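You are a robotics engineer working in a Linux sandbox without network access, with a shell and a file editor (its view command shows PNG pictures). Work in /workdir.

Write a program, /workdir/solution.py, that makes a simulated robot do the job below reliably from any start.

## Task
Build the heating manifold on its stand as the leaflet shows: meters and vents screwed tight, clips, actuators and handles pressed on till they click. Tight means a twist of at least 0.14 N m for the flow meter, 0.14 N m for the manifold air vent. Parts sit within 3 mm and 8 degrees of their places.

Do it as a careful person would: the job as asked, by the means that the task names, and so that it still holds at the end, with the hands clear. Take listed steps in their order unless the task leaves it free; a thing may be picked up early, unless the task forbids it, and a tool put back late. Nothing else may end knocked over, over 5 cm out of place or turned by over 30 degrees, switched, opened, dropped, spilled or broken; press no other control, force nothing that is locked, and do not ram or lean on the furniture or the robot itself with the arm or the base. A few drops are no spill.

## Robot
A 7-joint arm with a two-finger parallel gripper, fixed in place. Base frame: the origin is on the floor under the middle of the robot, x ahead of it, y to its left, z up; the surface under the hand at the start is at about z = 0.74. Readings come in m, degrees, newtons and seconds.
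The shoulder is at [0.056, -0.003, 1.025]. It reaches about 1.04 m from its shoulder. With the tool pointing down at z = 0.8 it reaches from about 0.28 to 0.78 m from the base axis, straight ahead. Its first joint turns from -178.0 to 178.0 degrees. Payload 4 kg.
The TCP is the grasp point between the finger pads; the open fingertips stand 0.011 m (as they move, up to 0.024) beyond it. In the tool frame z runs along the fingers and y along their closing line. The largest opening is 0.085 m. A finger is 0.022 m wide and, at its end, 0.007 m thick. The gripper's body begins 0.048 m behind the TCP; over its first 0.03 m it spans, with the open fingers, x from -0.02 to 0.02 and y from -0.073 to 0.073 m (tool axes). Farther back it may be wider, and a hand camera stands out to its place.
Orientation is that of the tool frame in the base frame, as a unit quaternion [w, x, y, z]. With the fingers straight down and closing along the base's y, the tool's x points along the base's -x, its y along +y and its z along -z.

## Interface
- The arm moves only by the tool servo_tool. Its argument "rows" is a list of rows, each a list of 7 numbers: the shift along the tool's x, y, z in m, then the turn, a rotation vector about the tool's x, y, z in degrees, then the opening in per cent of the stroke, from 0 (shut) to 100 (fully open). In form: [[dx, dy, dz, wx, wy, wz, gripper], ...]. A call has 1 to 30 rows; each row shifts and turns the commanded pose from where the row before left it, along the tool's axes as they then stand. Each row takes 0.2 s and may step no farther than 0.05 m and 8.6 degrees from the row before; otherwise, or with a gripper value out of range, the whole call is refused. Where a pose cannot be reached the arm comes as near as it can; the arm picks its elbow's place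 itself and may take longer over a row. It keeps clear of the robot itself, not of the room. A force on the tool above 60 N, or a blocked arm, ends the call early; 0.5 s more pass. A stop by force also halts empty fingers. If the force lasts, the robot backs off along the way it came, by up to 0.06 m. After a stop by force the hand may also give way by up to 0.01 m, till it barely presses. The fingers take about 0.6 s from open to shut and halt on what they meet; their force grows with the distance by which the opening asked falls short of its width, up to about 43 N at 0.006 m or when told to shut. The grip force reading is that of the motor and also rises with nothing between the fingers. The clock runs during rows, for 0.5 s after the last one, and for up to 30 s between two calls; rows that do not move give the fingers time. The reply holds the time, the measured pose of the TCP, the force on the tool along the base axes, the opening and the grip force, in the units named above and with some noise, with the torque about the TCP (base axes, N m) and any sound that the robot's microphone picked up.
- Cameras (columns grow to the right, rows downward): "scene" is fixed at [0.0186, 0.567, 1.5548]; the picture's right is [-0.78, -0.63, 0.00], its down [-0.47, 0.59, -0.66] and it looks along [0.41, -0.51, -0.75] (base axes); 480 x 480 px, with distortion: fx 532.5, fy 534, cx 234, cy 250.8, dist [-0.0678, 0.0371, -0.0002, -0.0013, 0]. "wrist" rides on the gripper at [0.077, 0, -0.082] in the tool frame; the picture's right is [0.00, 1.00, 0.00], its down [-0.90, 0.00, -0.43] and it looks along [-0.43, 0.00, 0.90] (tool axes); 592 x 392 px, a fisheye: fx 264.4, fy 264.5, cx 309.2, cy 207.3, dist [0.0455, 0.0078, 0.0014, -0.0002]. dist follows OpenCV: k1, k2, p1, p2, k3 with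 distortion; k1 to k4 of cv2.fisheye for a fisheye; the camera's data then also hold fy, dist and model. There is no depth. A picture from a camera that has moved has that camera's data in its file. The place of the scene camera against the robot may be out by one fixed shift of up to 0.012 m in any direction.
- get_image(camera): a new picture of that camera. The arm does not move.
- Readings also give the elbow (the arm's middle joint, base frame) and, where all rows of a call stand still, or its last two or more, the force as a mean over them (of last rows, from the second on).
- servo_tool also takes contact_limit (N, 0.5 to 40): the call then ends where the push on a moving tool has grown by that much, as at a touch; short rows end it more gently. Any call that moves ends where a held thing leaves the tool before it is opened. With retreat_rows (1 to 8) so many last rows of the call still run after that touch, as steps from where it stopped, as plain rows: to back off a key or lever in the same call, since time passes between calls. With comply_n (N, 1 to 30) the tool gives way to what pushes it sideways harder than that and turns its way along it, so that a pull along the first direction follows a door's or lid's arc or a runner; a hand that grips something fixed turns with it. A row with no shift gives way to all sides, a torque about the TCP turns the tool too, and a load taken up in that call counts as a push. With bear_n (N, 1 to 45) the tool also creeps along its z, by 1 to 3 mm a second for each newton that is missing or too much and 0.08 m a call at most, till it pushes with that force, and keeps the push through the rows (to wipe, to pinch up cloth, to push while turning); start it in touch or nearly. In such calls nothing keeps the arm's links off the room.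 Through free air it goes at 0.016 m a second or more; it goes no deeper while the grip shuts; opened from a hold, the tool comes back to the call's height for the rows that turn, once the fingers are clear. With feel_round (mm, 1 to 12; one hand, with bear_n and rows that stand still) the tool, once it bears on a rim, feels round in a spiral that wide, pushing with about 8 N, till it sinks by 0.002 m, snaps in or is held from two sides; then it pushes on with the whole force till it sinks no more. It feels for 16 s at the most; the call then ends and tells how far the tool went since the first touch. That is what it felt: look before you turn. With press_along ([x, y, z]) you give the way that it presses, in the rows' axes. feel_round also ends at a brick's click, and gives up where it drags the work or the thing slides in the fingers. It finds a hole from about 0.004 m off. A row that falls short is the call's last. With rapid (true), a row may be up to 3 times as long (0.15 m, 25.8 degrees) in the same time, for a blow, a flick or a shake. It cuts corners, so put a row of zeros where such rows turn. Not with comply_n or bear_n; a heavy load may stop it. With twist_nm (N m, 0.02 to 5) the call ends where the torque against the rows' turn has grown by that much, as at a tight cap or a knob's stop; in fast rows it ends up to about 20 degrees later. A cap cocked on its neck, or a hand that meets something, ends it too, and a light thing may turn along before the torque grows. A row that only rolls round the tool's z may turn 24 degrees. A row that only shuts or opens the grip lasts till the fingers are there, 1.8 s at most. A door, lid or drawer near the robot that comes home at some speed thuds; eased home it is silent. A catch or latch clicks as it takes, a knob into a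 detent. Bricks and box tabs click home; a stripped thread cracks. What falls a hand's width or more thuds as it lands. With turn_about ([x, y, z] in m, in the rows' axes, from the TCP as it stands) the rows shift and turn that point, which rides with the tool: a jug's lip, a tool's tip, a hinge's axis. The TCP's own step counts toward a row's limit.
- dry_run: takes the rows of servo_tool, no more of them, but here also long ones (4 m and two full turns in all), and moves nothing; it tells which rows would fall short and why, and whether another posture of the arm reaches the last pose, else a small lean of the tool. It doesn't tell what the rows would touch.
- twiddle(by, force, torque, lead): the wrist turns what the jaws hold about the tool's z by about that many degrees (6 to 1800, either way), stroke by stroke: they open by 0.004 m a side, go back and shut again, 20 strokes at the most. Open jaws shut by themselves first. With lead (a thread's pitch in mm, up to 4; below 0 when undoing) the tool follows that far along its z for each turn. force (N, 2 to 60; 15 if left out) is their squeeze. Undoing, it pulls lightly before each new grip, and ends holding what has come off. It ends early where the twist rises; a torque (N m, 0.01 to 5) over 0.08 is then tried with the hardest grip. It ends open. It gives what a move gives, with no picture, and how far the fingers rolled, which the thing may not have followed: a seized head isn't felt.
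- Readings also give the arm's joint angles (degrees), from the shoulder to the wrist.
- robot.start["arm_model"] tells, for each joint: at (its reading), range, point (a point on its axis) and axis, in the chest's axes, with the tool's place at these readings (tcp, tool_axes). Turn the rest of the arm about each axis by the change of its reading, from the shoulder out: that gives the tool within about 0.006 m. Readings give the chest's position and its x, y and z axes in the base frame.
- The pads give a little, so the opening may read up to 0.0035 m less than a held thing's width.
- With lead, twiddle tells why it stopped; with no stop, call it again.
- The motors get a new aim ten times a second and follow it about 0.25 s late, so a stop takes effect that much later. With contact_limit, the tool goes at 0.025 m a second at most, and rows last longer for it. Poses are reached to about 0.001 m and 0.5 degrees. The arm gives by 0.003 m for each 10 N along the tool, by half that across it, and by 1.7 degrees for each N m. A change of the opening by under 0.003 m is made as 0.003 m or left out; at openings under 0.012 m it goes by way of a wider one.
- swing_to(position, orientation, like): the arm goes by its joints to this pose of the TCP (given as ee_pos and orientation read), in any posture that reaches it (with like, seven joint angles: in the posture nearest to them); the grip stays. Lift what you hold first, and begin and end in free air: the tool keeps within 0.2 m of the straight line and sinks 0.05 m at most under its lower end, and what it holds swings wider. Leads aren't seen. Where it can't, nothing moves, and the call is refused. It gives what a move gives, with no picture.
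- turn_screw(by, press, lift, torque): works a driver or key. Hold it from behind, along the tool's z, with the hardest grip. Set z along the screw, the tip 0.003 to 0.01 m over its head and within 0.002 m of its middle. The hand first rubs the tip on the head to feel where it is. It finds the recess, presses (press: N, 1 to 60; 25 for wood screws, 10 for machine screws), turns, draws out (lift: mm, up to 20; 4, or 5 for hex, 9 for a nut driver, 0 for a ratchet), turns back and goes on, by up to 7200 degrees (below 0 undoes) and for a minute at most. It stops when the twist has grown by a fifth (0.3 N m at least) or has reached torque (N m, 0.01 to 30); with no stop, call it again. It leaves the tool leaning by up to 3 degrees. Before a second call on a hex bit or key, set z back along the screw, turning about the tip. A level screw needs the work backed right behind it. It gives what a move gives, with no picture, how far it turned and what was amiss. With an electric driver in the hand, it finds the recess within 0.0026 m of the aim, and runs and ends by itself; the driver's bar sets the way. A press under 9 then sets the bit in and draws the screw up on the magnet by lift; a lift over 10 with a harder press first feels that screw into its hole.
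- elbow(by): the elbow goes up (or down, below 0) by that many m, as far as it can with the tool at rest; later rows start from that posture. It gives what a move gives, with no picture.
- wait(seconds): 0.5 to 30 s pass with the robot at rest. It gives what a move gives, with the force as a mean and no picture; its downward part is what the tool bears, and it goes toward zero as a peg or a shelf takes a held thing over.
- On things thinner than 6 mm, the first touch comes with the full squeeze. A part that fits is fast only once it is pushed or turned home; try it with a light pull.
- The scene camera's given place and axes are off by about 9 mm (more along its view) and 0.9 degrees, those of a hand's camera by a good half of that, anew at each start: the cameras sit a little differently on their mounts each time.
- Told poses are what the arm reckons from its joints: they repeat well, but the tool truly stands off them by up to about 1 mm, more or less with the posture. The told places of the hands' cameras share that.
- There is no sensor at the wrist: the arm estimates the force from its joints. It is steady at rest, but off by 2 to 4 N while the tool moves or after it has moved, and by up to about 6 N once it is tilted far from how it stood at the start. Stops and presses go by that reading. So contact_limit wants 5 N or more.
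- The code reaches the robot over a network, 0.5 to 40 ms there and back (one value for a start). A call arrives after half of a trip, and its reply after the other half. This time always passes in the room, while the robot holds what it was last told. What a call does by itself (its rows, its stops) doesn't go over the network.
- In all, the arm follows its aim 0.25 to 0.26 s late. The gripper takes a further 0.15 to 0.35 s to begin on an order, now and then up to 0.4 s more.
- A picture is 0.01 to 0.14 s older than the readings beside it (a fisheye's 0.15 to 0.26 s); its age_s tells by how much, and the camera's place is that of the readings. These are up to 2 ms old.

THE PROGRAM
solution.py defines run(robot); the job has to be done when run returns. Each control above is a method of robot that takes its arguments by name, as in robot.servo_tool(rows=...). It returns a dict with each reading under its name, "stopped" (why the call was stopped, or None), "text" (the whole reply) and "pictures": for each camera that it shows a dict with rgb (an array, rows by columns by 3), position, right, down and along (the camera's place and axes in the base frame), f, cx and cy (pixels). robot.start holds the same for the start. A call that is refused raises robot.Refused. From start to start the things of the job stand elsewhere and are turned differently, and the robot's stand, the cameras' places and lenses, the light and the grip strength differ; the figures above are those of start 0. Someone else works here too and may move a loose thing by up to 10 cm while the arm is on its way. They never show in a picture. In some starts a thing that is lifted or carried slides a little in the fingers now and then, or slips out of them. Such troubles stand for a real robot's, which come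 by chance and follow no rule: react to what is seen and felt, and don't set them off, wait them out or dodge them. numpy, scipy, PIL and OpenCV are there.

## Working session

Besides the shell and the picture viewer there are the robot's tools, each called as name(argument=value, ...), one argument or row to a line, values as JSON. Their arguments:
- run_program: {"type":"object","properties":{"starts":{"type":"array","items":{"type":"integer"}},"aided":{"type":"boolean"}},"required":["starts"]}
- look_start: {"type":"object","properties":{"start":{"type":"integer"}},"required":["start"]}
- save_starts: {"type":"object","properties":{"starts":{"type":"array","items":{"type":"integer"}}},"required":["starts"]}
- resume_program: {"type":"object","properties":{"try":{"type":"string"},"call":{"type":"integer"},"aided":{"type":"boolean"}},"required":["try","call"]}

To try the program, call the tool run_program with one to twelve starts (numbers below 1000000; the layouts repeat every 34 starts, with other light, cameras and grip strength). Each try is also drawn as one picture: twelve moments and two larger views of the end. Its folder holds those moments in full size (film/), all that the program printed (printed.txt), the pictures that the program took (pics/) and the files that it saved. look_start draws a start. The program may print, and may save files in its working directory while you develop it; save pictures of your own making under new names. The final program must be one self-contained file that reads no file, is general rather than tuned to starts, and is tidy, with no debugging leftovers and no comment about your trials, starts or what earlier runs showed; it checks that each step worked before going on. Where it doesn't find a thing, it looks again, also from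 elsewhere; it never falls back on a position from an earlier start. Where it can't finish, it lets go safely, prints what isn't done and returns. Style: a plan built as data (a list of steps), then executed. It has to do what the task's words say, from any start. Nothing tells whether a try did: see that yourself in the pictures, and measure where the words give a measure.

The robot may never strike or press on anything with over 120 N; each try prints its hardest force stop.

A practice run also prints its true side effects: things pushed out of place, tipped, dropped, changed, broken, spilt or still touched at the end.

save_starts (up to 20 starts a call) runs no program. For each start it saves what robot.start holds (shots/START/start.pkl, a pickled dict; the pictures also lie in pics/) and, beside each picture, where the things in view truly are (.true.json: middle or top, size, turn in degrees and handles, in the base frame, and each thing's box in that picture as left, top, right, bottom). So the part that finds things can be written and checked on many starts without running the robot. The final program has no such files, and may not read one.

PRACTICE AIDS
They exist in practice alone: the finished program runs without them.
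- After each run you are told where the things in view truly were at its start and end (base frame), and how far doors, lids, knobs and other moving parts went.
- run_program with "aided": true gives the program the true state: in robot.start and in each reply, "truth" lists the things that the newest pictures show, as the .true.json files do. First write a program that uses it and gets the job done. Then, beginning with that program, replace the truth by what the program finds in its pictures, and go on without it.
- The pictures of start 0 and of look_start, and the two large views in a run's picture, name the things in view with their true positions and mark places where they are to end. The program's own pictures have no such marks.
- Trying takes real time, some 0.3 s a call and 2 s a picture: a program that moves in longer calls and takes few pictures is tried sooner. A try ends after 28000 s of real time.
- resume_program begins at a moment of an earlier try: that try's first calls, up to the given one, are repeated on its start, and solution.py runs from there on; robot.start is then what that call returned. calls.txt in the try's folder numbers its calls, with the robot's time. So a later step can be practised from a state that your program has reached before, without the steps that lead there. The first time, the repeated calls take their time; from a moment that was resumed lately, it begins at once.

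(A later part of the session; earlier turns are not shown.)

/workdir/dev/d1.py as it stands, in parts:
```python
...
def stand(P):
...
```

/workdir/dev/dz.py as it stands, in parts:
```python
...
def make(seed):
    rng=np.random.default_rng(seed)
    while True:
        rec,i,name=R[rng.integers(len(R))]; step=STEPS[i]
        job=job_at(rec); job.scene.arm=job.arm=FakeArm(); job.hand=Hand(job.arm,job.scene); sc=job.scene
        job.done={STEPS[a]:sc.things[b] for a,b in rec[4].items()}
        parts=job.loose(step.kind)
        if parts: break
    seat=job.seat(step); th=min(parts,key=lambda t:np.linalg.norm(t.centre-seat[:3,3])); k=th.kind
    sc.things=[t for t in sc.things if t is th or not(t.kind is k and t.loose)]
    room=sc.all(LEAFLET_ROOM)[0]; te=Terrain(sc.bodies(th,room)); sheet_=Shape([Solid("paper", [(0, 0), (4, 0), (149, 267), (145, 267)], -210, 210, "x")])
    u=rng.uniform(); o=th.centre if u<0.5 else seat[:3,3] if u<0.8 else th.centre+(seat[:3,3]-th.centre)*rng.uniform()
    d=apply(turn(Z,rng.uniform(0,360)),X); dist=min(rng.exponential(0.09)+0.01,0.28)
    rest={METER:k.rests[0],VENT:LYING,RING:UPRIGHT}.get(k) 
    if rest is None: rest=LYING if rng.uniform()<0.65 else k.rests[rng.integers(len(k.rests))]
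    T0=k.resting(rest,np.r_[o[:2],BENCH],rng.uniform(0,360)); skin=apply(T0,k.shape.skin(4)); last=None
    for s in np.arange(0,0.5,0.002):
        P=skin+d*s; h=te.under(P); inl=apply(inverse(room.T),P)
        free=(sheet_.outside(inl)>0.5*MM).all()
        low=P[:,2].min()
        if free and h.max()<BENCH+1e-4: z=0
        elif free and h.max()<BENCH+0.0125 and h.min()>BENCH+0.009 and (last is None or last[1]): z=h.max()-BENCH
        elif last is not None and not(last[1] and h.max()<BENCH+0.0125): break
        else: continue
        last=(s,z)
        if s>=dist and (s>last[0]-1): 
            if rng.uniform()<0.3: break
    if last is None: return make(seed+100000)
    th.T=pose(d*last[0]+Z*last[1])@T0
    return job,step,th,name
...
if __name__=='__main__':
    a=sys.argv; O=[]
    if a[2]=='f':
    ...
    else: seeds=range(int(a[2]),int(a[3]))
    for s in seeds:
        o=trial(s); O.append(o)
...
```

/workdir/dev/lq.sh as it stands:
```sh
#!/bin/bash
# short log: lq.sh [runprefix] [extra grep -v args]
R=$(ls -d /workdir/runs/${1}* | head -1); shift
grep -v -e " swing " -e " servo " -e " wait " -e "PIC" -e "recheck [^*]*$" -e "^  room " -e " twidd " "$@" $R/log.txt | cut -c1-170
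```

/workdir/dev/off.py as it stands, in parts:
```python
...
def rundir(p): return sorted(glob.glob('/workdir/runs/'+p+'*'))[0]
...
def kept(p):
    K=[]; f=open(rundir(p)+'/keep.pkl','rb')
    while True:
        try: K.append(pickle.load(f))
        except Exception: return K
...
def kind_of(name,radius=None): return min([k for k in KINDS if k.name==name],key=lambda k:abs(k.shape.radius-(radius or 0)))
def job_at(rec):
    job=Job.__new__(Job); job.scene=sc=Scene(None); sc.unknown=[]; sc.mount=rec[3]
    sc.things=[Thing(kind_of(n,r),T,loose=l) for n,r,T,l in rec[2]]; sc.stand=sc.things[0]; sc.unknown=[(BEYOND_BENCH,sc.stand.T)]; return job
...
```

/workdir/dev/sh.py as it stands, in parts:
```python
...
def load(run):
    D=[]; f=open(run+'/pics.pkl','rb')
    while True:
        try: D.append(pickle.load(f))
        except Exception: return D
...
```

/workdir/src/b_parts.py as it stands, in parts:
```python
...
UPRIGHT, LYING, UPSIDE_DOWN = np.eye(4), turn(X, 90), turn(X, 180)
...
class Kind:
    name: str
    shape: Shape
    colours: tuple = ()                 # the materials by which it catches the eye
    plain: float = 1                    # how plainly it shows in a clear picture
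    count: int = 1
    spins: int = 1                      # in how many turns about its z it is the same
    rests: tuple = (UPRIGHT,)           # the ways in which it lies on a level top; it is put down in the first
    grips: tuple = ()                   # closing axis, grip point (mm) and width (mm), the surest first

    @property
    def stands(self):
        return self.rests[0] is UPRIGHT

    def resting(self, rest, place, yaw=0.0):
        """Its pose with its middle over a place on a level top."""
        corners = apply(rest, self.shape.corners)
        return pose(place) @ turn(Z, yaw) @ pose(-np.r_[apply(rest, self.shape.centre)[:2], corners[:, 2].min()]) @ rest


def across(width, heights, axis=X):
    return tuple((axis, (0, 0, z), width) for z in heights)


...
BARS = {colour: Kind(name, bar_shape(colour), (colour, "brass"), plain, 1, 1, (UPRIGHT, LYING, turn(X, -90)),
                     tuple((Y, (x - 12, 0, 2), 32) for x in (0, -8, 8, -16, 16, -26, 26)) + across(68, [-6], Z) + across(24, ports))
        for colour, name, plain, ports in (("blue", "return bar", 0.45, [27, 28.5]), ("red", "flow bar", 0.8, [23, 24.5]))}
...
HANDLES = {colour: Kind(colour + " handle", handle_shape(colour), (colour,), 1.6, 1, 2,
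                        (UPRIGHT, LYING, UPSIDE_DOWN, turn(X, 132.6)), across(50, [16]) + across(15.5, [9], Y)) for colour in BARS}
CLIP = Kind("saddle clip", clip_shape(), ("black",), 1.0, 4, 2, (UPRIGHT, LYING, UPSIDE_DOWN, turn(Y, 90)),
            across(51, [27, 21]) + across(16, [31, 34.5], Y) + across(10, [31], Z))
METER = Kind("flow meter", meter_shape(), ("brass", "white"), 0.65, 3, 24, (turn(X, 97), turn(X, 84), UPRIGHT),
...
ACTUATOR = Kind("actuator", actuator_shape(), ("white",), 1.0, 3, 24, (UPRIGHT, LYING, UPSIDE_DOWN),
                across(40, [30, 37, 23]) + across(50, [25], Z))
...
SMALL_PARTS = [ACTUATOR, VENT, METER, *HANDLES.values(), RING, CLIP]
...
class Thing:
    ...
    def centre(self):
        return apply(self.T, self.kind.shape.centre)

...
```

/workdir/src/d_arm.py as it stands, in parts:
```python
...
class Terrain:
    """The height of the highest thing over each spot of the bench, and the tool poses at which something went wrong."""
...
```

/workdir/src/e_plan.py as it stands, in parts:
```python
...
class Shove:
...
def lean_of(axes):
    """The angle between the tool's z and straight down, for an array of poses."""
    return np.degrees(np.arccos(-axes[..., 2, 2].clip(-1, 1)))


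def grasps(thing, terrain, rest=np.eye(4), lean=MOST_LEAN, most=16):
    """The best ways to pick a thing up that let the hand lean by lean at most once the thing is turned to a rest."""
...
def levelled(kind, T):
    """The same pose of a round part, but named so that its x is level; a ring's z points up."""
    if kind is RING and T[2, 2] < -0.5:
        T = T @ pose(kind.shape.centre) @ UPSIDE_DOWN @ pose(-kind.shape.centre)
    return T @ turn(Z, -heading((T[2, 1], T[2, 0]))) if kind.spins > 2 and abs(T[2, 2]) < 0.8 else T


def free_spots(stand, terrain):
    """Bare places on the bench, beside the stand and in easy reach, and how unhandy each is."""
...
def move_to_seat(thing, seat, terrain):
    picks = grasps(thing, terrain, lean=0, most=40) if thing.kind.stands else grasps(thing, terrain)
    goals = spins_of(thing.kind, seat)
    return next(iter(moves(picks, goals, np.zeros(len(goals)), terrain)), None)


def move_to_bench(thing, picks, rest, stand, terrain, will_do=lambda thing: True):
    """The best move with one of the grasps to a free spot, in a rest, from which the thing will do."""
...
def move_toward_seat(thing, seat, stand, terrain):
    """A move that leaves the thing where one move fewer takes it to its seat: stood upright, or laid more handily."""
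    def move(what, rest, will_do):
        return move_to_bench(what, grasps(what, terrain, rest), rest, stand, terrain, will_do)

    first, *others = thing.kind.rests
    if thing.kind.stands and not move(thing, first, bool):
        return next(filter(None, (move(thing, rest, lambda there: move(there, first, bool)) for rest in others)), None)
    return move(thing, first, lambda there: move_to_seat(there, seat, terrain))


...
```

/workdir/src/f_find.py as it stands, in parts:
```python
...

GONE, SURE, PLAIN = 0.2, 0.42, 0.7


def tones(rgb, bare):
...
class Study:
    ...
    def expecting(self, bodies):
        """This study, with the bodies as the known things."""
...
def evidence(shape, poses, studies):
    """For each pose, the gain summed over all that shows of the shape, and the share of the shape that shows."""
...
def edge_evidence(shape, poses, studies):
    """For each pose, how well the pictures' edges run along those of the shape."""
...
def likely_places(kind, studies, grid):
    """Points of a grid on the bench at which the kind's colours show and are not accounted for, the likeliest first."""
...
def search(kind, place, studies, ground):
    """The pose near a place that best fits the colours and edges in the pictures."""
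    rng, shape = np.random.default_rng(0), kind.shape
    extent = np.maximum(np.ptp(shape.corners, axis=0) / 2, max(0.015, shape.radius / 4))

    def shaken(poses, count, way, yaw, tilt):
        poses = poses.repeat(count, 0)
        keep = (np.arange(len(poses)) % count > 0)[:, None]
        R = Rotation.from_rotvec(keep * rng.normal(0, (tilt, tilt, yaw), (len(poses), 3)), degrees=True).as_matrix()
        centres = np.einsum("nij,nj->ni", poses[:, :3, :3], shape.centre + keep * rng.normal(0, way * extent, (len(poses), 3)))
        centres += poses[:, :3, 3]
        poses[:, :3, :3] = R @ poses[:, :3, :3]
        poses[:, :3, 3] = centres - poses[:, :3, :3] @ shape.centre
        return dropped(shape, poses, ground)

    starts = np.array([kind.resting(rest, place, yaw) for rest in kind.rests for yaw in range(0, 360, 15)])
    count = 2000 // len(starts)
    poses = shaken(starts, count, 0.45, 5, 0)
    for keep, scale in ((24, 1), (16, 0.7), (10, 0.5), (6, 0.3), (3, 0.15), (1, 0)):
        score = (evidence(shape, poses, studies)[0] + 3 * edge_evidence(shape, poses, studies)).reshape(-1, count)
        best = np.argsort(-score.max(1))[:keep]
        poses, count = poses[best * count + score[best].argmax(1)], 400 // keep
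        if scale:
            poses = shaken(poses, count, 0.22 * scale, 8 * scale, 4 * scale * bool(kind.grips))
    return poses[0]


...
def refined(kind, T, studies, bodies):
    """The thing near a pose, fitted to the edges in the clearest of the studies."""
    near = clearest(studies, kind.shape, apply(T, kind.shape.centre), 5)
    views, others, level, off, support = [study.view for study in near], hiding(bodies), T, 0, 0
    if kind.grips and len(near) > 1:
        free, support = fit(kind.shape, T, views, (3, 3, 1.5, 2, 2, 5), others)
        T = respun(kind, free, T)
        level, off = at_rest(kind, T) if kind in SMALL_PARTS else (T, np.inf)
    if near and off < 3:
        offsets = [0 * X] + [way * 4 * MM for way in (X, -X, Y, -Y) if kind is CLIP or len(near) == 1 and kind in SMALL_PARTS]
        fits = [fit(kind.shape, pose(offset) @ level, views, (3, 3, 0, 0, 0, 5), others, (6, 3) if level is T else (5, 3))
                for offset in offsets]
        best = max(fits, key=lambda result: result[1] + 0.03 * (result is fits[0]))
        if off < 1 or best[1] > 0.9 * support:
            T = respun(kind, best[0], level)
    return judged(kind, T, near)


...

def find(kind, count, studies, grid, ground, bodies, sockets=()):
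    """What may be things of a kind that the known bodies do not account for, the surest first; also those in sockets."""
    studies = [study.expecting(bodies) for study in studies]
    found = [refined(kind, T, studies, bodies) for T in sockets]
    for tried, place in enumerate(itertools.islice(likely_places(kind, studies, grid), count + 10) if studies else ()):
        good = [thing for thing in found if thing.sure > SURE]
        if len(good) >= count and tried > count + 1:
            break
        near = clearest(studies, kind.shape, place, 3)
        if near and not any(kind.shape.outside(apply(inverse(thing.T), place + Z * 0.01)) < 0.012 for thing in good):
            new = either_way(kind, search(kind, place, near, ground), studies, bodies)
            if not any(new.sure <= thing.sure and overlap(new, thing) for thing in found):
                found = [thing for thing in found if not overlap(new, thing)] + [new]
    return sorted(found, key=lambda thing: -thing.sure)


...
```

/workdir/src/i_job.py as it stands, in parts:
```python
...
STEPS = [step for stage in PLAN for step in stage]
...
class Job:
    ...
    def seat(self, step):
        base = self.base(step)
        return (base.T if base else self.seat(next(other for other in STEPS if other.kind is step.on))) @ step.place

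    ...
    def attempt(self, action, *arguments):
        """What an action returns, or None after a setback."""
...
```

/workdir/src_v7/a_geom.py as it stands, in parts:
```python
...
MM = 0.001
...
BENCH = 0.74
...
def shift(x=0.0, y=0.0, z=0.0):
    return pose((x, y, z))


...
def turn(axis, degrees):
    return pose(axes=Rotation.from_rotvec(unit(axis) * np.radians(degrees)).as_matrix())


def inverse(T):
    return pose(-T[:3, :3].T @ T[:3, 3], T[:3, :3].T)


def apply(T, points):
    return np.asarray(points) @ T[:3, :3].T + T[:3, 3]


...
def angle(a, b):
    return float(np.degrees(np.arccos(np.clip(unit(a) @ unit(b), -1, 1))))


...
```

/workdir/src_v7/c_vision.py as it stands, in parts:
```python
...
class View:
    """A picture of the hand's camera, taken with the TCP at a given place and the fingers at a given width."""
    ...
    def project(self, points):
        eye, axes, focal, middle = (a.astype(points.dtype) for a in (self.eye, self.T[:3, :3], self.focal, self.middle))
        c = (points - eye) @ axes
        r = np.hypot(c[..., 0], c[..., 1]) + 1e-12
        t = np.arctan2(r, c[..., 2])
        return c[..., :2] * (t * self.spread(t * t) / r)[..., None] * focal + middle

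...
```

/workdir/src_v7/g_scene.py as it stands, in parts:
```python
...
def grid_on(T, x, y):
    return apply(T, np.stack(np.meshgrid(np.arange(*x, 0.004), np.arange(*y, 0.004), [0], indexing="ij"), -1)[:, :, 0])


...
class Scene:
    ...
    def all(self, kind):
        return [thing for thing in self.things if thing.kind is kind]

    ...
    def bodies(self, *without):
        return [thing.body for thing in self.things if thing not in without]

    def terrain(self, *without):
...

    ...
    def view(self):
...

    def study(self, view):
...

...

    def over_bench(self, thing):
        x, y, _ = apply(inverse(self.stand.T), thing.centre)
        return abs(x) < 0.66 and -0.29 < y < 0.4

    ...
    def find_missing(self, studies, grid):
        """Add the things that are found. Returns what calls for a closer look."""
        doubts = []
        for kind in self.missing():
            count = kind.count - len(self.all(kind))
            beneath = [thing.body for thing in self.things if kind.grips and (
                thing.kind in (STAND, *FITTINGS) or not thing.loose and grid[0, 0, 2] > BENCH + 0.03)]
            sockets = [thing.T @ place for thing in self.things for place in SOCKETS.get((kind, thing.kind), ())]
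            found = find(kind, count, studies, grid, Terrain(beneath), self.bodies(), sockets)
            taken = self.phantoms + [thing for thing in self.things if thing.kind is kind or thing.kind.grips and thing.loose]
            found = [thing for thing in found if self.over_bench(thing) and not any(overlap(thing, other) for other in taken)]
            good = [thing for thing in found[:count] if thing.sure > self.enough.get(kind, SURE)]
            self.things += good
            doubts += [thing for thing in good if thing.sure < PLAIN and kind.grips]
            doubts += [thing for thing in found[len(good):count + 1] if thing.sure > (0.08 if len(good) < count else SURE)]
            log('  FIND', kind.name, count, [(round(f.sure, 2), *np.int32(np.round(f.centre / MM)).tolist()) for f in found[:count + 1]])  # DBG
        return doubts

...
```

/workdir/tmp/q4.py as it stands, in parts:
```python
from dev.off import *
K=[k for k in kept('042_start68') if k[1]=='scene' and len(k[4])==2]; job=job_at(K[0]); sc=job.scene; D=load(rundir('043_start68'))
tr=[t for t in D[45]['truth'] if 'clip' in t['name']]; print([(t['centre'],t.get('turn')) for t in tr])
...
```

View /workdir/tmp/m.png

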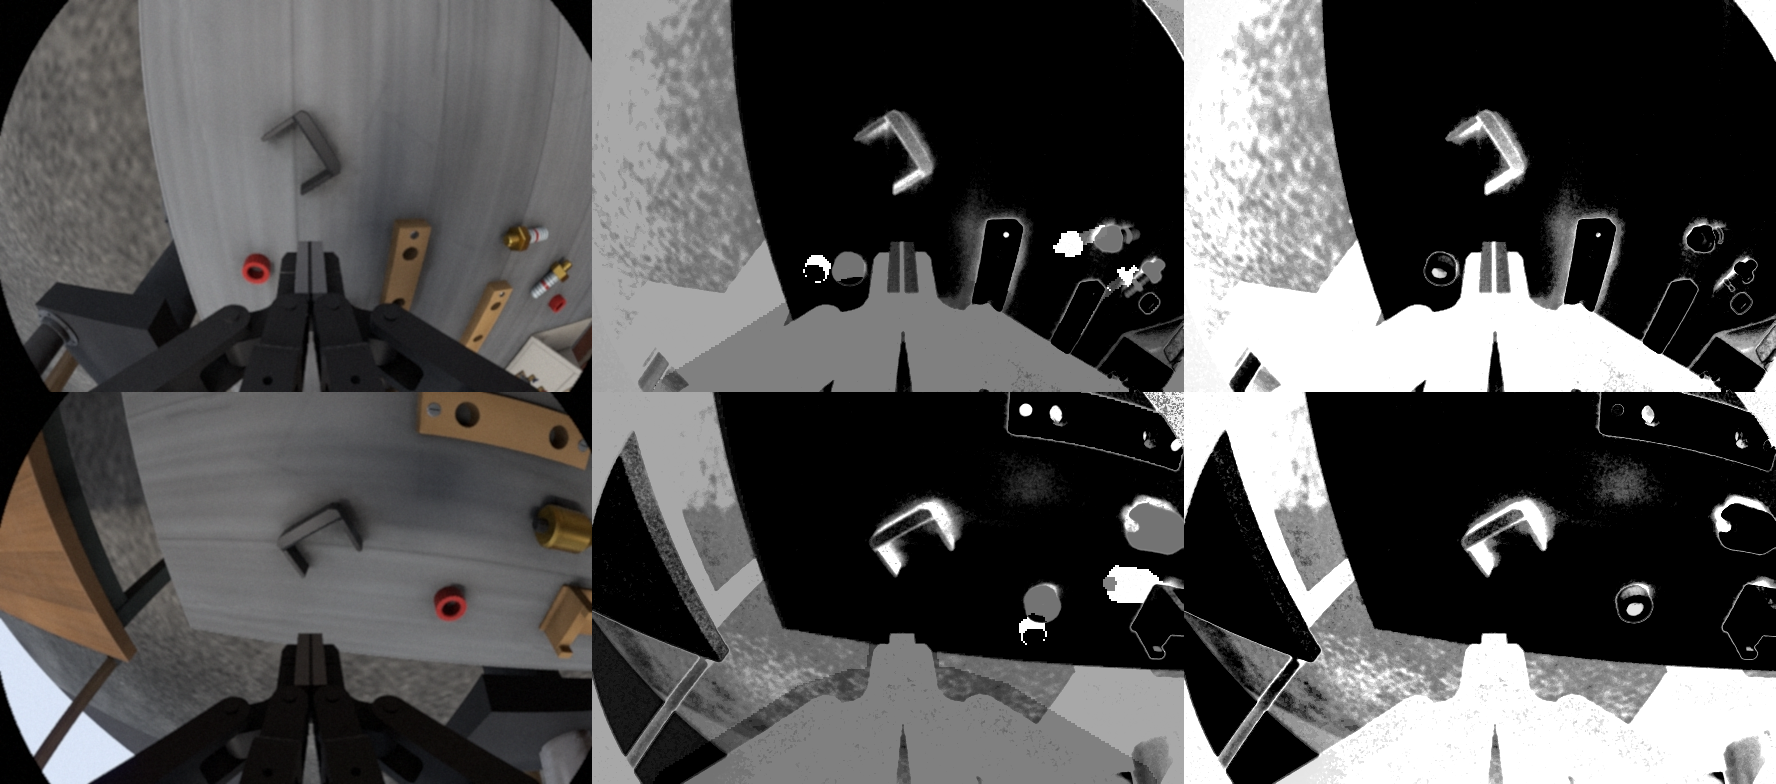

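```bash
cd /workdir; cat > dev/t31.py <<'E'
"""re-finding a forgotten thing in the two close views of examine: t31 KIND N RUNPREFIX..."""
from dev.off import *
L.keep=L.log=lambda *a:None
name=sys.argv[1]; kind=kind_of(name); N=int(sys.argv[2]); rng=np.random.default_rng(0); res=[]; t0=time.time()
for r in sorted(sum((glob.glob('/workdir/runs/%s*'%p) for p in sys.argv[3:]),[])):
    if r[-3:] in('101','t57'): continue
    D=load(r); K=kept(r.split('/')[-1]); rec=None; n=0; done=[]
    for k in K:
        if k[1]=='scene': rec=k
        if rec and k[1]=='recheck' and k[2]==name and k[6] and k[4]>0.5 and n<N:
            c=apply(k[3],kind.shape.centre)
            if any(np.linalg.norm(c-x)<0.02 for x in done) or abs(k[3][2,2])>0.9 and kind is CLIP: continue
            done.append(c); n+=1; sc=job_at(rec).scene; sc.things=[t for t in sc.things if not(t.kind is kind and t.loose and np.linalg.norm(t.centre-c)<0.03)]
            if len(sc.all(kind))==kind.count: continue
            S=[sc.study(View(d['pic'],d['p'],d['w'],k[7])) for d in D[k[0]-1:k[0]+1]]; sc.missing=lambda:[kind]; cnt=len(sc.things)
            sc.find_missing(S,grid_on(shift(*(c[:2]+rng.uniform(-.02,.02,2)),BENCH),(-.2,.2),(-.2,.2)))
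            got=[t for t in sc.things[cnt:] if np.linalg.norm(t.centre-c)<0.005]; res.append(bool(got))
            if not got: print(r[-7:],k[0],round(k[4],2),[(round(t.sure,2),np.round((t.centre-c)/MM)) for t in sc.things[cnt:]],flush=True)
print(name,sum(res),len(res),int(time.time()-t0),'s')
E
(timeout 560 ./py -m dev.t31 "saddle clip" 4 042 040 > tmp/o1.txt 2>&1 & timeout 560 ./py -m dev.t31 "saddle clip" 4 039 038 > tmp/o2.txt 2>&1; wait); cat tmp/o1.txt tmp/o2.txt
```

```text
start53 85 1.66 []
start54 56 0.66 [(0.62, array([-17., -16.,  17.]))]
start68 46 0.5 []
start69 62 0.8 []
start70 74 0.64 [(0.56, array([ 5., -6.,  0.]))]
start99 59 1.04 [(0.89, array([ 8., -0.,  0.]))]
start99 75 1.33 [(0.59, array([-14., -38.,  19.]))]
saddle clip 48 55 70 s
start16 57 1.47 [(0.71, array([ 8., -2.,  0.]))]
_start7 117 0.77 []
start44 82 0.77 []
start46 80 0.86 [(0.97, array([ 8., -1.,  0.]))]
saddle clip 58 62 71 s
```

```bash
cd /workdir; cat > tmp/e.py <<'E'
from dev.ed import *
sub('f_find','''    for tried, place in enumerate(itertools.islice(likely_places(kind, studies, grid), count + 10) if studies else ()):
''','''    places = filter(possible, likely_places(kind, studies, grid) if studies else ())
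    for tried, place in enumerate(itertools.islice(places, count + 10)):
''')
sub('f_find','def find(kind, count, studies, grid, ground, bodies, sockets=()):','def find(kind, count, studies, grid, ground, bodies, sockets=(), possible=lambda place: True):')
sub('g_scene','''    def over_bench(self, thing):
        x, y, _ = apply(inverse(self.stand.T), thing.centre)
''','''    def over_bench(self, place):
        x, y, _ = apply(inverse(self.stand.T), place)
''')
sub('g_scene','self.bodies(), sockets)','self.bodies(), sockets, self.over_bench)')
sub('g_scene','if self.over_bench(thing) and not any','if self.over_bench(thing.centre) and not any')
sub('f_find','''    count = 2000 // len(starts)
    poses = shaken(starts, count, 0.45, 5, 0)
''','''    count = (NS if kind is CLIP else 2000) // len(starts)
    poses = shaken(starts, count, SP if kind is CLIP else 0.45, 5, 0)
''')
sub('f_find','GONE, SURE, PLAIN = 0.2, 0.42, 0.7\n','GONE, SURE, PLAIN = 0.2, 0.42, 0.7\nNS, SP = eval(__import__("os").environ.get("P", "2000,0.45"))\n')
E
./py -m tmp.e; for p in "2000,0.45 8000,0.45" "8000,0.7 16000,0.7"; do for q in $p; do P=$q timeout 280 ./py -m dev.t31 "saddle clip" 4 042 040 039 038 > tmp/o$q.txt 2>&1 & done; wait; done; tail -n 12 tmp/o*,*.txt
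```

```text
==> tmp/o16000,0.7.txt <==
start44 82 0.77 []
start46 80 0.86 [(0.95, array([ 8., -1.,  0.]))]
start54 56 0.66 [(0.62, array([-17., -16.,  17.]))]

==> tmp/o2000,0.45.txt <==
start16 57 1.47 [(0.71, array([ 8., -2.,  0.]))]
start44 82 0.77 []
start46 80 0.86 [(0.97, array([ 8., -1.,  0.]))]
start54 56 0.66 [(0.65, array([-18., -14.,  17.]))]
start68 46 0.5 [(0.57, array([ -6., -10.,   6.]))]
start69 62 0.8 []
start70 74 0.64 [(0.56, array([ 5., -6.,  0.]))]
start99 59 1.04 [(0.9, array([ 8., -0.,  0.]))]
saddle clip 109 117 129 s

==> tmp/o8000,0.45.txt <==
start44 82 0.77 []
start46 80 0.86 [(0.95, array([ 8., -1.,  0.]))]
start53 85 1.66 []
start54 56 0.66 [(0.64, array([-18., -14.,  17.]))]
start61 96 1.11 [(1.14, array([-30., 132.,   1.]))]
start68 46 0.5 [(0.49, array([ -9., -11.,  -0.]))]
start69 62 0.8 []
start70 74 0.64 [(0.56, array([ 5., -6.,  0.]))]
start99 59 1.04 [(0.89, array([ 8., -0.,  0.]))]
saddle clip 108 117 252 s

==> tmp/o8000,0.7.txt <==
start44 82 0.77 []
start46 80 0.86 [(0.95, array([ 8., -1.,  0.]))]
start54 56 0.66 [(0.57, array([-11., -21.,  17.]))]
start68 46 0.5 [(0.57, array([ -6., -11.,   5.]))]
start69 62 0.8 []
start70 74 0.64 [(0.56, array([ 5., -6.,  0.]))]
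start99 59 1.04 [(0.89, array([ 8., -0.,  0.]))]
saddle clip 110 117 264 s
```

```bash
cd /workdir; cat > tmp/q5.py <<'E'
from dev.off import *
import cv2
L.keep=L.log=lambda *a:None
ims=[]
for run,i in (('039_start44',82),('039_start46',80),('040_start54',56),('042_start68',46),('042_start69',62),('042_start70',74),('042_start99',59)):
    D=load(rundir(run)); K=kept(run); k=[k for k in K if k[1]=='recheck' and k[0]==i and k[6]][0]; rec=[x for x in K[:K.index(k) if False else [id(y) for y in K].index(id(k))] if x[1]=='scene'][-1]
    c=apply(k[3],CLIP.shape.centre); sc=job_at(rec).scene; sc.things=[t for t in sc.things if not(t.kind is CLIP and t.loose and np.linalg.norm(t.centre-c)<0.03)]
    S=[sc.study(View(d['pic'],d['p'],d['w'],k[7])).expecting(sc.bodies()) for d in D[i-1:i+1]]
    P=[np.round((p-c)[:2]/MM) for p in itertools.islice(filter(sc.over_bench,likely_places(CLIP,S,grid_on(shift(*c[:2],BENCH),(-.2,.2),(-.2,.2)))),11)]
    T=search(CLIP,np.r_[c[:2],BENCH],S,Terrain([])); sco=lambda T:(np.round(evidence(CLIP.shape,T[None],S)[0],2),np.round(edge_evidence(CLIP.shape,T[None],S),2))
    print(run,[(j,p) for j,p in enumerate(P) if np.linalg.norm(p)<50],'true',sco(k[3]),'search',np.round((apply(T,CLIP.shape.centre)-c)/MM),sco(T),[np.round((t['centre']-c)/MM) for t in D[i]['truth'] if np.linalg.norm(t['centre']-c)<0.02])
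    col=[]
    for s in S:
        u=np.int32(s.view.project(c[None])[0]); im=np.pad(s.view.rgb,((80,80),(80,80),(0,0)))[u[1]+10:u[1]+150,u[0]+10:u[0]+150]; col.append(cv2.resize(np.uint8(im),None,fx=1.7,fy=1.7))
    ims.append(np.vstack(col))
cv2.imwrite('tmp/m.png',np.hstack(ims)[:,:,::-1])
E
./py -m tmp.q5
```

```text
039_start44 [(4, array([-8., -8.])), (6, array([24., 16.]))] true (array([1.45]), array([1.29])) search [ 0. -0.  1.] (array([1.44]), array([1.27])) [array([ 0., -1., -0.])]
039_start46 [(0, array([ 0., -4.])), (3, array([16., 32.])), (6, array([ 28., -32.])), (7, array([-24.,  28.])), (9, array([-16., -40.]))] true (array([0.]), array([1.49])) search [ 8. -1.  0.] (array([1.49]), array([1.34])) [array([-0., -1., -0.])]
040_start54 [(0, array([-8., -8.])), (4, array([-44.,   8.])), (5, array([  8., -44.]))] true (array([2.94]), array([1.11])) search [-14. -17.  19.] (array([3.66]), array([1.43])) [array([-2., -1., -0.])]
042_start68 [(1, array([-24., -24.])), (6, array([-4., 12.])), (8, array([ 16., -24.]))] true (array([1.61]), array([1.11])) search [ -7. -10.   4.] (array([2.34]), array([0.94])) [array([-0.,  0., -0.])]
042_start69 [(5, array([-16.,   0.])), (6, array([ 20., -20.]))] true (array([0.68]), array([1.39])) search [ 4. -1.  0.] (array([1.47]), array([1.26])) [array([-0., -1., -0.])]
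042_start70 [(0, array([-4.,  0.])), (4, array([32., 16.])), (9, array([-32., -28.]))] true (array([0.06]), array([1.38])) search [ 6. -6.  1.] (array([1.14]), array([1.2])) [array([-1.,  1., -0.])]
042_start99 [(0, array([-4.,  0.])), (3, array([12., 36.]))] true (array([1.65]), array([1.42])) search [ 8. -0.  1.] (array([2.03]), array([1.32])) [array([-1., -0., -0.])]
```

View /workdir/tmp/m.png

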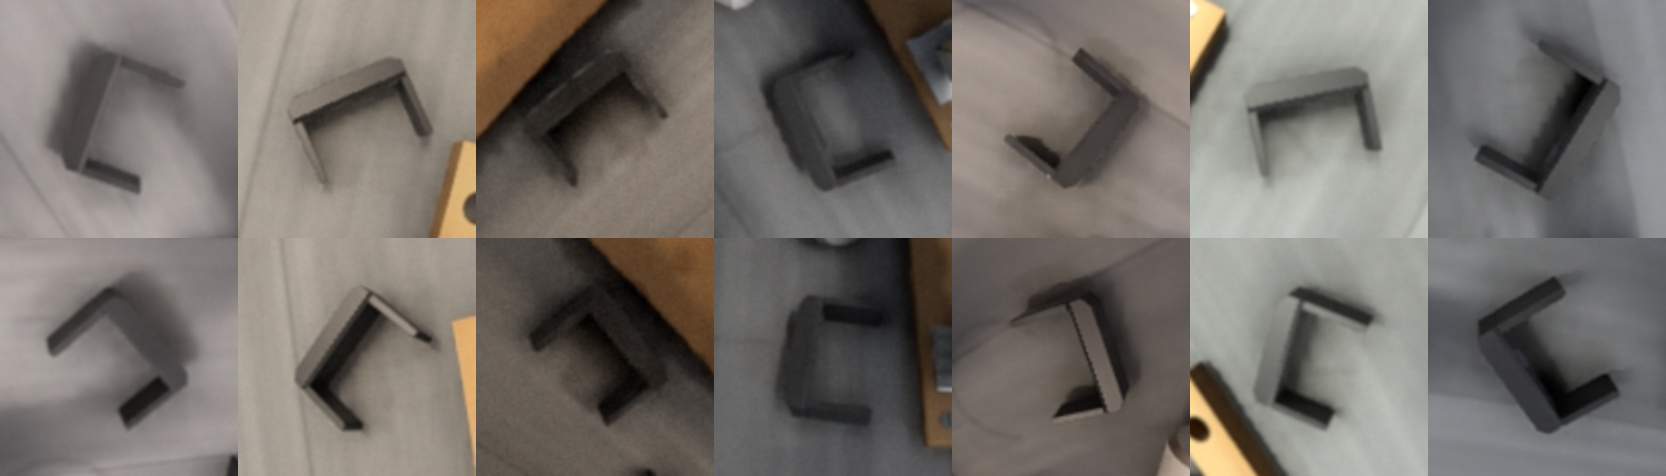

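```bash
cd /workdir; cat > tmp/e.py <<'E'
from dev.ed import *
sub('f_find','NS, SP = eval(__import__("os").environ.get("P", "2000,0.45"))','NS, SP, EW, OF = eval(__import__("os").environ.get("P", "2000,0.45,3,1"))')
sub('f_find','+ 3 * edge_evidence(shape, poses, studies))','+ (EW if kind is CLIP else 3) * edge_evidence(shape, poses, studies))')
sub('f_find','''        offsets = [0 * X] + [way * 4 * MM for way in (X, -X, Y, -Y) if kind is CLIP or len(near) == 1 and kind in SMALL_PARTS]
''','''        steps = (4, 8)[:OF] if kind is CLIP else (4,) if len(near) == 1 and kind in SMALL_PARTS else ()
        offsets = [0 * X] + [way * step * MM for way in (X, -X, Y, -Y) for step in steps]
''')
E
./py -m tmp.e; rm tmp/o*,*.txt; for p in "2000,0.45,10,1 2000,0.45,3,2" "4000,0.6,10,2 4000,0.6,6,2"; do for q in $p; do P=$q timeout 280 ./py -m dev.t31 "saddle clip" 4 042 040 039 038 > tmp/o$q.txt 2>&1 & done; wait; done; tail -n 12 tmp/o*,*.txt
```

```text
==> tmp/o2000,0.45,10,1.txt <==
start44 82 0.77 []
start46 80 0.86 [(0.97, array([ 8., -1.,  0.]))]
start53 85 1.66 []
start54 56 0.66 [(0.59, array([-15., -18.,  17.]))]
start69 62 0.8 []
saddle clip 112 117 147 s

==> tmp/o2000,0.45,3,2.txt <==
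start44 82 0.77 []
start54 56 0.66 [(0.65, array([-18., -14.,  17.]))]
start68 46 0.5 [(0.57, array([ -6., -10.,   6.]))]
start69 62 0.8 []
start70 74 0.64 [(0.56, array([ 5., -6.,  0.]))]
saddle clip 112 117 162 s

==> tmp/o4000,0.6,10,2.txt <==
start44 82 0.77 []
start54 56 0.66 [(0.65, array([-18., -14.,  17.]))]
start61 96 1.11 [(1.13, array([-30., 132.,   1.]))]
saddle clip 114 117 201 s

==> tmp/o4000,0.6,6,2.txt <==
start44 82 0.77 []
start54 56 0.66 [(0.64, array([-18., -14.,  17.]))]
start61 96 1.11 [(1.16, array([-30., 133.,   1.]))]
start69 62 0.8 []
start70 74 0.64 [(0.56, array([ 5., -6.,  0.]))]
saddle clip 112 117 205 s
```

```bash
cd /workdir; cat > tmp/e.py <<'E'
from dev.ed import *
sub('f_find','NS, SP, EW, OF = eval(__import__("os").environ.get("P", "2000,0.45,3,1"))\n','')
sub('f_find','+ (EW if kind is CLIP else 3) * edge_evidence','+ edge_weight * edge_evidence')
sub('f_find','(4, 8)[:OF]','(4, 8)')
sub('f_find','''    count = (NS if kind is CLIP else 2000) // len(starts)
    poses = shaken(starts, count, SP if kind is CLIP else 0.45, 5, 0)
''','''    samples, spread, edge_weight = (4000, 0.6, 10) if kind is CLIP else (2000, 0.45, 3)     # a clip is thin, and like a shadow
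    count = samples // len(starts)
    poses = shaken(starts, count, spread, 5, 0)
''')
E
./py -m tmp.e; (for k in "flow meter" "air vent" "lock ring"; do timeout 180 ./py -m dev.t31 "$k" 3 042 040 039; done > tmp/o1.txt 2>&1 & for k in actuator "red handle" "blue handle"; do timeout 180 ./py -m dev.t31 "$k" 3 042 040 039; done > tmp/o2.txt 2>&1; wait); cat tmp/o1.txt tmp/o2.txt
```

```text
flow meter 66 66 63 s
air vent 47 47 36 s
lock ring 67 67 36 s
actuator 63 63 75 s
red handle 26 26 17 s
blue handle 25 25 16 s
```

```bash
cd /workdir; sed -i "s/    for s in seeds:/    for s in seeds:\n        if time.time()-T0>520: break/; s/a=sys.argv; O=\[\]/a=sys.argv; O=[]; T0=time.time()/" dev/dz.py; sed -i 's/u<0.5 else seat\[:3,3\] if u<0.8/u<0.5 else seat[:3,3] if u<0.6/' dev/dz.py; (timeout 575 ./py -m dev.dz z1 1000 1400 > tmp/z1.txt 2>&1 &  timeout 575 ./py -m dev.dz z2 2000 2400 > tmp/z2.txt 2>&1; wait); cat tmp/z1.txt tmp/z2.txt
```

```text
1017 False lock ring [-62   9  19] leaf [-141 -175] tilt 0 yaw -100 reach 0.59 29s {'no lock ring can be ': 3}
1027 False lock ring [63 11 19] leaf [  63 -203] tilt 0 yaw -130 reach 0.48 33s {'no lock ring can be ': 3}
1041 False actuator [408 401  25] leaf [383 204] tilt 179 yaw 46 reach 0.84 56s {'no actuator can be b': 3}
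1048 False red handle [ 375 -204   10] leaf [ 340 -404] tilt 179 yaw 61 reach 0.47 189s {'ASIDE': 11, 'PUSH0': 19, 'no red handle can be': 3}
1072 False air vent [65 -7 26] leaf [  79 -202] tilt 89 yaw -175 reach 0.47 5s {'no air vent can be b': 3}
1094 False actuator [-2  4 30] leaf [ -25 -199] tilt 90 yaw 16 reach 0.59 21s {'no actuator can be b': 3}
1097 False lock ring [-37   9  17] leaf [ -22 -195] tilt 0 yaw -104 reach 0.49 26s {'no lock ring can be ': 3}
98 Counter({True: 89, False: 7, None: 2}) pushed 10
2009 False lock ring [28  7 17] leaf [  15 -197] tilt 0 yaw -119 reach 0.47 38s {'no lock ring can be ': 3}
2026 False actuator [38 -5 35] leaf [ 120 -195] tilt 0 yaw -88 reach 0.46 24s {'no actuator can be b': 3}
2041 False red handle [321  62  10] leaf [ 344 -151] tilt 179 yaw 38 reach 0.62 167s {'ASIDE': 6, 'PUSH0': 24, 'no red handle can be': 3}
2047 False blue handle [-77   1  20] leaf [ -78 -216] tilt 90 yaw -131 reach 0.47 2s {'no blue handle can b': 3}
2072 False air vent [  2 -12  24] leaf [   3 -231] tilt 89 yaw 165 reach 0.45 19s {'no air vent can be b': 3}
2110 False blue handle [-25  -5  18] leaf [ -49 -200] tilt 90 yaw -123 reach 0.53 10s {'no blue handle can b': 3}
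2117 False flow meter [59  4 23] leaf [  47 -205] tilt 96 yaw -34 reach 0.50 10s {'no flow meter can be': 3}
```

```bash
cd /workdir; cat > tmp/q6.py <<'E'
from dev.dz import *
for seed in (1048,2041):
    job,step,th,name=make(seed); sc=job.scene; te=sc.terrain(th); seat=job.seat(step)
    print(name,STEPS.index(step),np.round(th.T,2))
    for r in th.kind.rests:
        g=grasps(th,te,r); print(round(angle(r[2,:3],Z)),len(g),[(int(lean_of(th.T@x.G)),int(lean_of(r@x.G)),round(x.width/MM)) for x in g[:6]], bool(move_to_bench(th,g,r,sc.stand.T,te)))
    t2=Thing(th.kind,th.kind.resting(LYING,np.r_[th.centre[:2],BENCH],0)); print('from lying',len(grasps(t2,te,UPRIGHT)))
    t2=Thing(th.kind,th.kind.resting(UPRIGHT,np.r_[th.centre[:2],BENCH],0)); print('seat',bool(move_to_seat(t2,seat,te)))
E
./py -m tmp.q6
```

```text
start62 7 [[ 0.81  0.59  0.    0.53]
 [ 0.59 -0.81 -0.   -0.  ]
 [ 0.    0.   -1.    0.76]
 [ 0.    0.    0.    1.  ]]
0 0 [] False
90 0 [] False
180 16 [(0, 0, 50), (0, 0, 50), (4, 4, 50), (4, 4, 50), (5, 5, 50), (5, 5, 50)] True
133 0 [] False
from lying 0
seat True
start53 7 [[-0.54  0.84  0.    0.59]
 [ 0.84  0.54  0.   -0.32]
 [ 0.    0.   -1.    0.76]
 [ 0.    0.    0.    1.  ]]
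0 0 [] False
90 0 [] False
180 16 [(0, 0, 16), (4, 4, 16), (5, 5, 16), (5, 5, 16), (0, 0, 16), (9, 9, 16)] True
133 0 [] False
from lying 0
seat True
```

```bash
cd /workdir; cat > dev/t32.py <<'E'
"""which rests can be turned into which, in the open"""
from dev.off import *
te=Terrain([])
for k in SMALL_PARTS+[BARS['red'],BARS['blue']]:
    print(k.name)
    for a in k.rests:
        row=[]
        for b in k.rests:
            n=[len(grasps(Thing(k,levelled(k,k.resting(a,(0.56,0,BENCH),yaw))),te,b,most=4)) for yaw in range(0,360,45)]
            row.append(''.join(map(str,n)))
        print('  ',np.round(a[2,:3],1),row)
E
./py -m dev.t32; dev/lq.sh 038_start32 | grep -A14 "searched red handle" | cut -c1-130
```

```text
actuator
   [0. 0. 1.] ['44444444', '44444444', '00000000']
   [0. 1. 0.] ['44444444', '44444444', '44444444']
   [ 0.  0. -1.] ['00000000', '44444444', '44444444']
air vent
   [0. 1. 0.] ['44444444', '44444444']
   [0. 0. 1.] ['44444434', '44444444']
flow meter
   [ 0.   1.  -0.1] ['44444444', '44444444', '44044444']
   [0.  1.  0.1] ['44444444', '44444444', '44444444']
   [0. 0. 1.] ['44444404', '44444444', '44444444']
blue handle
   [0. 0. 1.] ['44444444', '44444414', '00000000', '00000000']
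   [0. 1. 0.] ['43034424', '44444444', '00000000', '44444414']
   [ 0.  0. -1.] ['00000000', '00000000', '44444444', '00000000']
   [ 0.   0.7 -0.7] ['00000000', '44444444', '00000000', '44444444']
red handle
   [0. 0. 1.] ['44444444', '44444414', '00000000', '00000000']
   [0. 1. 0.] ['43034424', '44444444', '00000000', '44444414']
   [ 0.  0. -1.] ['00000000', '00000000', '44444444', '00000000']
   [ 0.   0.7 -0.7] ['00000000', '44444444', '00000000', '44444444']
lock ring
   [0. 0. 1.] ['44444444', '44444414']
   [0. 1. 0.] ['44144414', '44444444']
saddle clip
   [0. 0. 1.] ['44444444', '44444414', '00000000', '44442444']
   [0. 1. 0.] ['44144444', '44444444', '22022101', '44441444']
   [ 0.  0. -1.] ['00000000', '22122222', '44444444', '00000000']
   [-1.  0.  0.] ['24444444', '44244414', '00000000', '44444444']
flow bar
   [0. 0. 1.] ['44444444', '44444414', '44144444']
   [0. 1. 0.] ['44044424', '44444444', '00000000']
   [ 0. -1.  0.] ['44244404', '00000000', '44444444']
return bar
   [0. 0. 1.] ['44444444', '44444414', '44144444']
   [0. 1. 0.] ['44044424', '44444444', '00000000']
   [ 0. -1.  0.] ['44244404', '00000000', '44444444']
  searched red handle [[220.0, 11.0, 11.0, 180]]
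  recheck red handle * 1.18 1.84 [ 0.5 -0.2  0. ]
  recheck red handle * 1.17 1.84 [-0.1  0.  -0. ]
ASIDE red handle [ 536. -271.  751.] [ 484. -290.  761.]
  hover red handle 1.17 0.71 [0.1 0.1 0. ] 0.8
  inhand red handle 116 0.52
  set red handle True [ 0.1 -0.  -0.3] [0.4 1.5 1.2] heard: snapheard: thud
  recheck red handle * 1.31 1.6 [-0.2 -0.3  0. ]
  recheck red handle * 1.24 1.8 [ 0.2 -0.  -0. ]
PUSH red handle [ 484. -290.  751.] [17. 10. -0.] 0
  recheck red handle * 0.01 1.63 [ 4.4 -3.  -0. ]
  FIND red handle 1 [(1.35, 507, -300, 748)]
  recheck red handle * 1.36 2.15 [0.4 1.1 0. ]
MOVE red handle False cost 4.2 lean 44 45 w 0.05 [ 507. -299.  748.] [ 484. -290.  740.]
  hover red handle 1.04 1.04 [ 1.3 -0.9  0. ] 0.2
```

```bash
cd /workdir; cat > tmp/e.py <<'E'
from dev.ed import *
sub('b_parts','across(50, [16]) + across(15.5, [9], Y))','across(50, [16]) + across(15.5, [9], Y) + across(50, [13]))')
sub('b_parts','across(51, [27, 21]) + across(16, [31, 34.5], Y) + across(10, [31], Z))','across(51, [27, 21]) + across(16, [31, 34.5], Y) + across(10, [31], Z) + across(51, [15]))')
E
./py -m tmp.e; ./py -m dev.t32 | sed -n '/red handle/,/flow bar/p'; ./py -m dev.dz z0 s 1048 2041
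```

```text
red handle
   [0. 0. 1.] ['44444444', '44444414', '00000000', '00000000']
   [0. 1. 0.] ['43034424', '44444444', '00000000', '44444444']
   [ 0.  0. -1.] ['00000000', '00000000', '44444444', '44444444']
   [ 0.   0.7 -0.7] ['00000000', '44444444', '44444444', '44444444']
lock ring
   [0. 0. 1.] ['44444444', '44444414']
   [0. 1. 0.] ['44144414', '44444444']
saddle clip
   [0. 0. 1.] ['44444444', '44444414', '00000000', '44442444']
   [0. 1. 0.] ['44144444', '44444444', '44444414', '44441444']
   [ 0.  0. -1.] ['00000000', '44144444', '44444444', '00000000']
   [-1.  0.  0.] ['24444444', '44244414', '00000000', '44444444']
flow bar
1048 False red handle [ 375 -204   10] leaf [ 340 -404] tilt 179 yaw 61 reach 0.47 217s {'ASIDE': 11, 'PUSH0': 19, 'no red handle can be': 3}
2041 False red handle [321  62  10] leaf [ 344 -151] tilt 179 yaw 38 reach 0.62 200s {'ASIDE': 6, 'PUSH0': 24, 'no red handle can be': 3}
2 Counter({False: 2}) pushed 2
```

```bash
cd /workdir; cat > tmp/e.py <<'E'
from dev.ed import *
sub('b_parts','(UPRIGHT, LYING, UPSIDE_DOWN, turn(X, 132.6))','(UPRIGHT, LYING, turn(X, 132.6), UPSIDE_DOWN)')
sub('b_parts','''the ways in which it lies on a level top; it is put down in the first''','''the ways in which it lies on a level top, the handiest first''')
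sub('e_plan','''        return next(filter(None, (move(thing, rest, lambda there: move(there, first, bool)) for rest in others)), None)
''','''        handier = others[:np.argmin([angle(thing.T[2, :3], rest[2, :3]) for rest in others])]
        ways = [(rest, lambda there: move(there, first, bool)) for rest in others] + [(rest, bool) for rest in handier]
        return next(filter(None, (move(thing, *way) for way in ways)), None)
''')
E
./py -m tmp.e; ./py -m dev.dz z0 s 1048 2041; grep -n "def spins_of" -B1 -A12 src/e_plan.py | head -5; ./py - <<'E'
from dev.off import *
k=HANDLES['red']; print([np.round(r[2,:3],2) for r in k.rests])
E
```

```text
1048 True red handle [ 375 -204    9] leaf [ 340 -404] tilt 132 yaw -9 reach 0.47 2s {}
2041 True red handle [321  62   9] leaf [ 344 -151] tilt 132 yaw 122 reach 0.62 1s {}
2 Counter({True: 2}) pushed 0
105-
106:def spins_of(kind, T):
107-    return np.array([T @ turn(Z, 360 * k / kind.spins) for k in range(kind.spins)])
108-
109-
[array([0., 0., 1.]), array([0., 1., 0.]), array([ 0.  ,  0.74, -0.68]), array([ 0.,  0., -1.])]
```

```bash
cd /workdir; cat > tmp/e.py <<'E'
from dev.ed import *
sub('e_plan','[angle(thing.T[2, :3], rest[2, :3]) for rest in others]','[abs(thing.T[2, 2] - rest[2, 2]) for rest in others]')
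E
./py -m tmp.e; cat > tmp/q7.py <<'E'
from dev.dz import *
rng=np.random.default_rng(0); n=0
for seed in range(3000,3300):
    job,step,th,name=make(seed); k=th.kind
    if k not in (*HANDLES.values(),CLIP,ACTUATOR): continue
    spots,_=free_spots(job.scene.stand.T,job.scene.terrain(th)); rest=k.rests[-1] if k is not CLIP else k.rests[rng.integers(2,4)]
    th.T=k.resting(rest,spots[rng.integers(len(spots))],rng.uniform(0,360)); STAT.clear(); NOTE.clear(); t=time.time()
    job.attempt(job.mount,step); print(k.name,int(angle(rest[2,:3],Z)),step in job.done,len(STAT['moves']),int(time.time()-t),[x[:12] for x in NOTE][:4],flush=True)
    n+=1
    if n>24: break
E
./py -m tmp.q7
```

```text
blue handle 179 True 4 3 []
red handle 179 True 4 3 []
saddle clip 179 True 3 3 []
red handle 179 True 4 2 []
actuator 179 True 3 6 []
actuator 179 True 3 2 []
saddle clip 89 True 3 1 []
saddle clip 89 True 2 1 []
red handle 179 True 4 2 []
saddle clip 89 True 2 0 []
saddle clip 179 True 3 1 []
saddle clip 179 True 5 11 ['PUSH saddle ', 'ASIDE saddle']
saddle clip 179 True 3 1 []
actuator 179 True 4 8 ['ASIDE actuat']
actuator 179 True 3 3 []
saddle clip 179 True 3 1 []
saddle clip 179 True 3 1 []
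actuator 179 True 3 3 []
actuator 179 True 3 3 []
actuator 179 True 3 4 []
saddle clip 89 True 2 0 []
saddle clip 179 True 3 1 []
saddle clip 89 True 2 1 []
actuator 179 True 3 3 []
saddle clip 89 True 2 0 []
```

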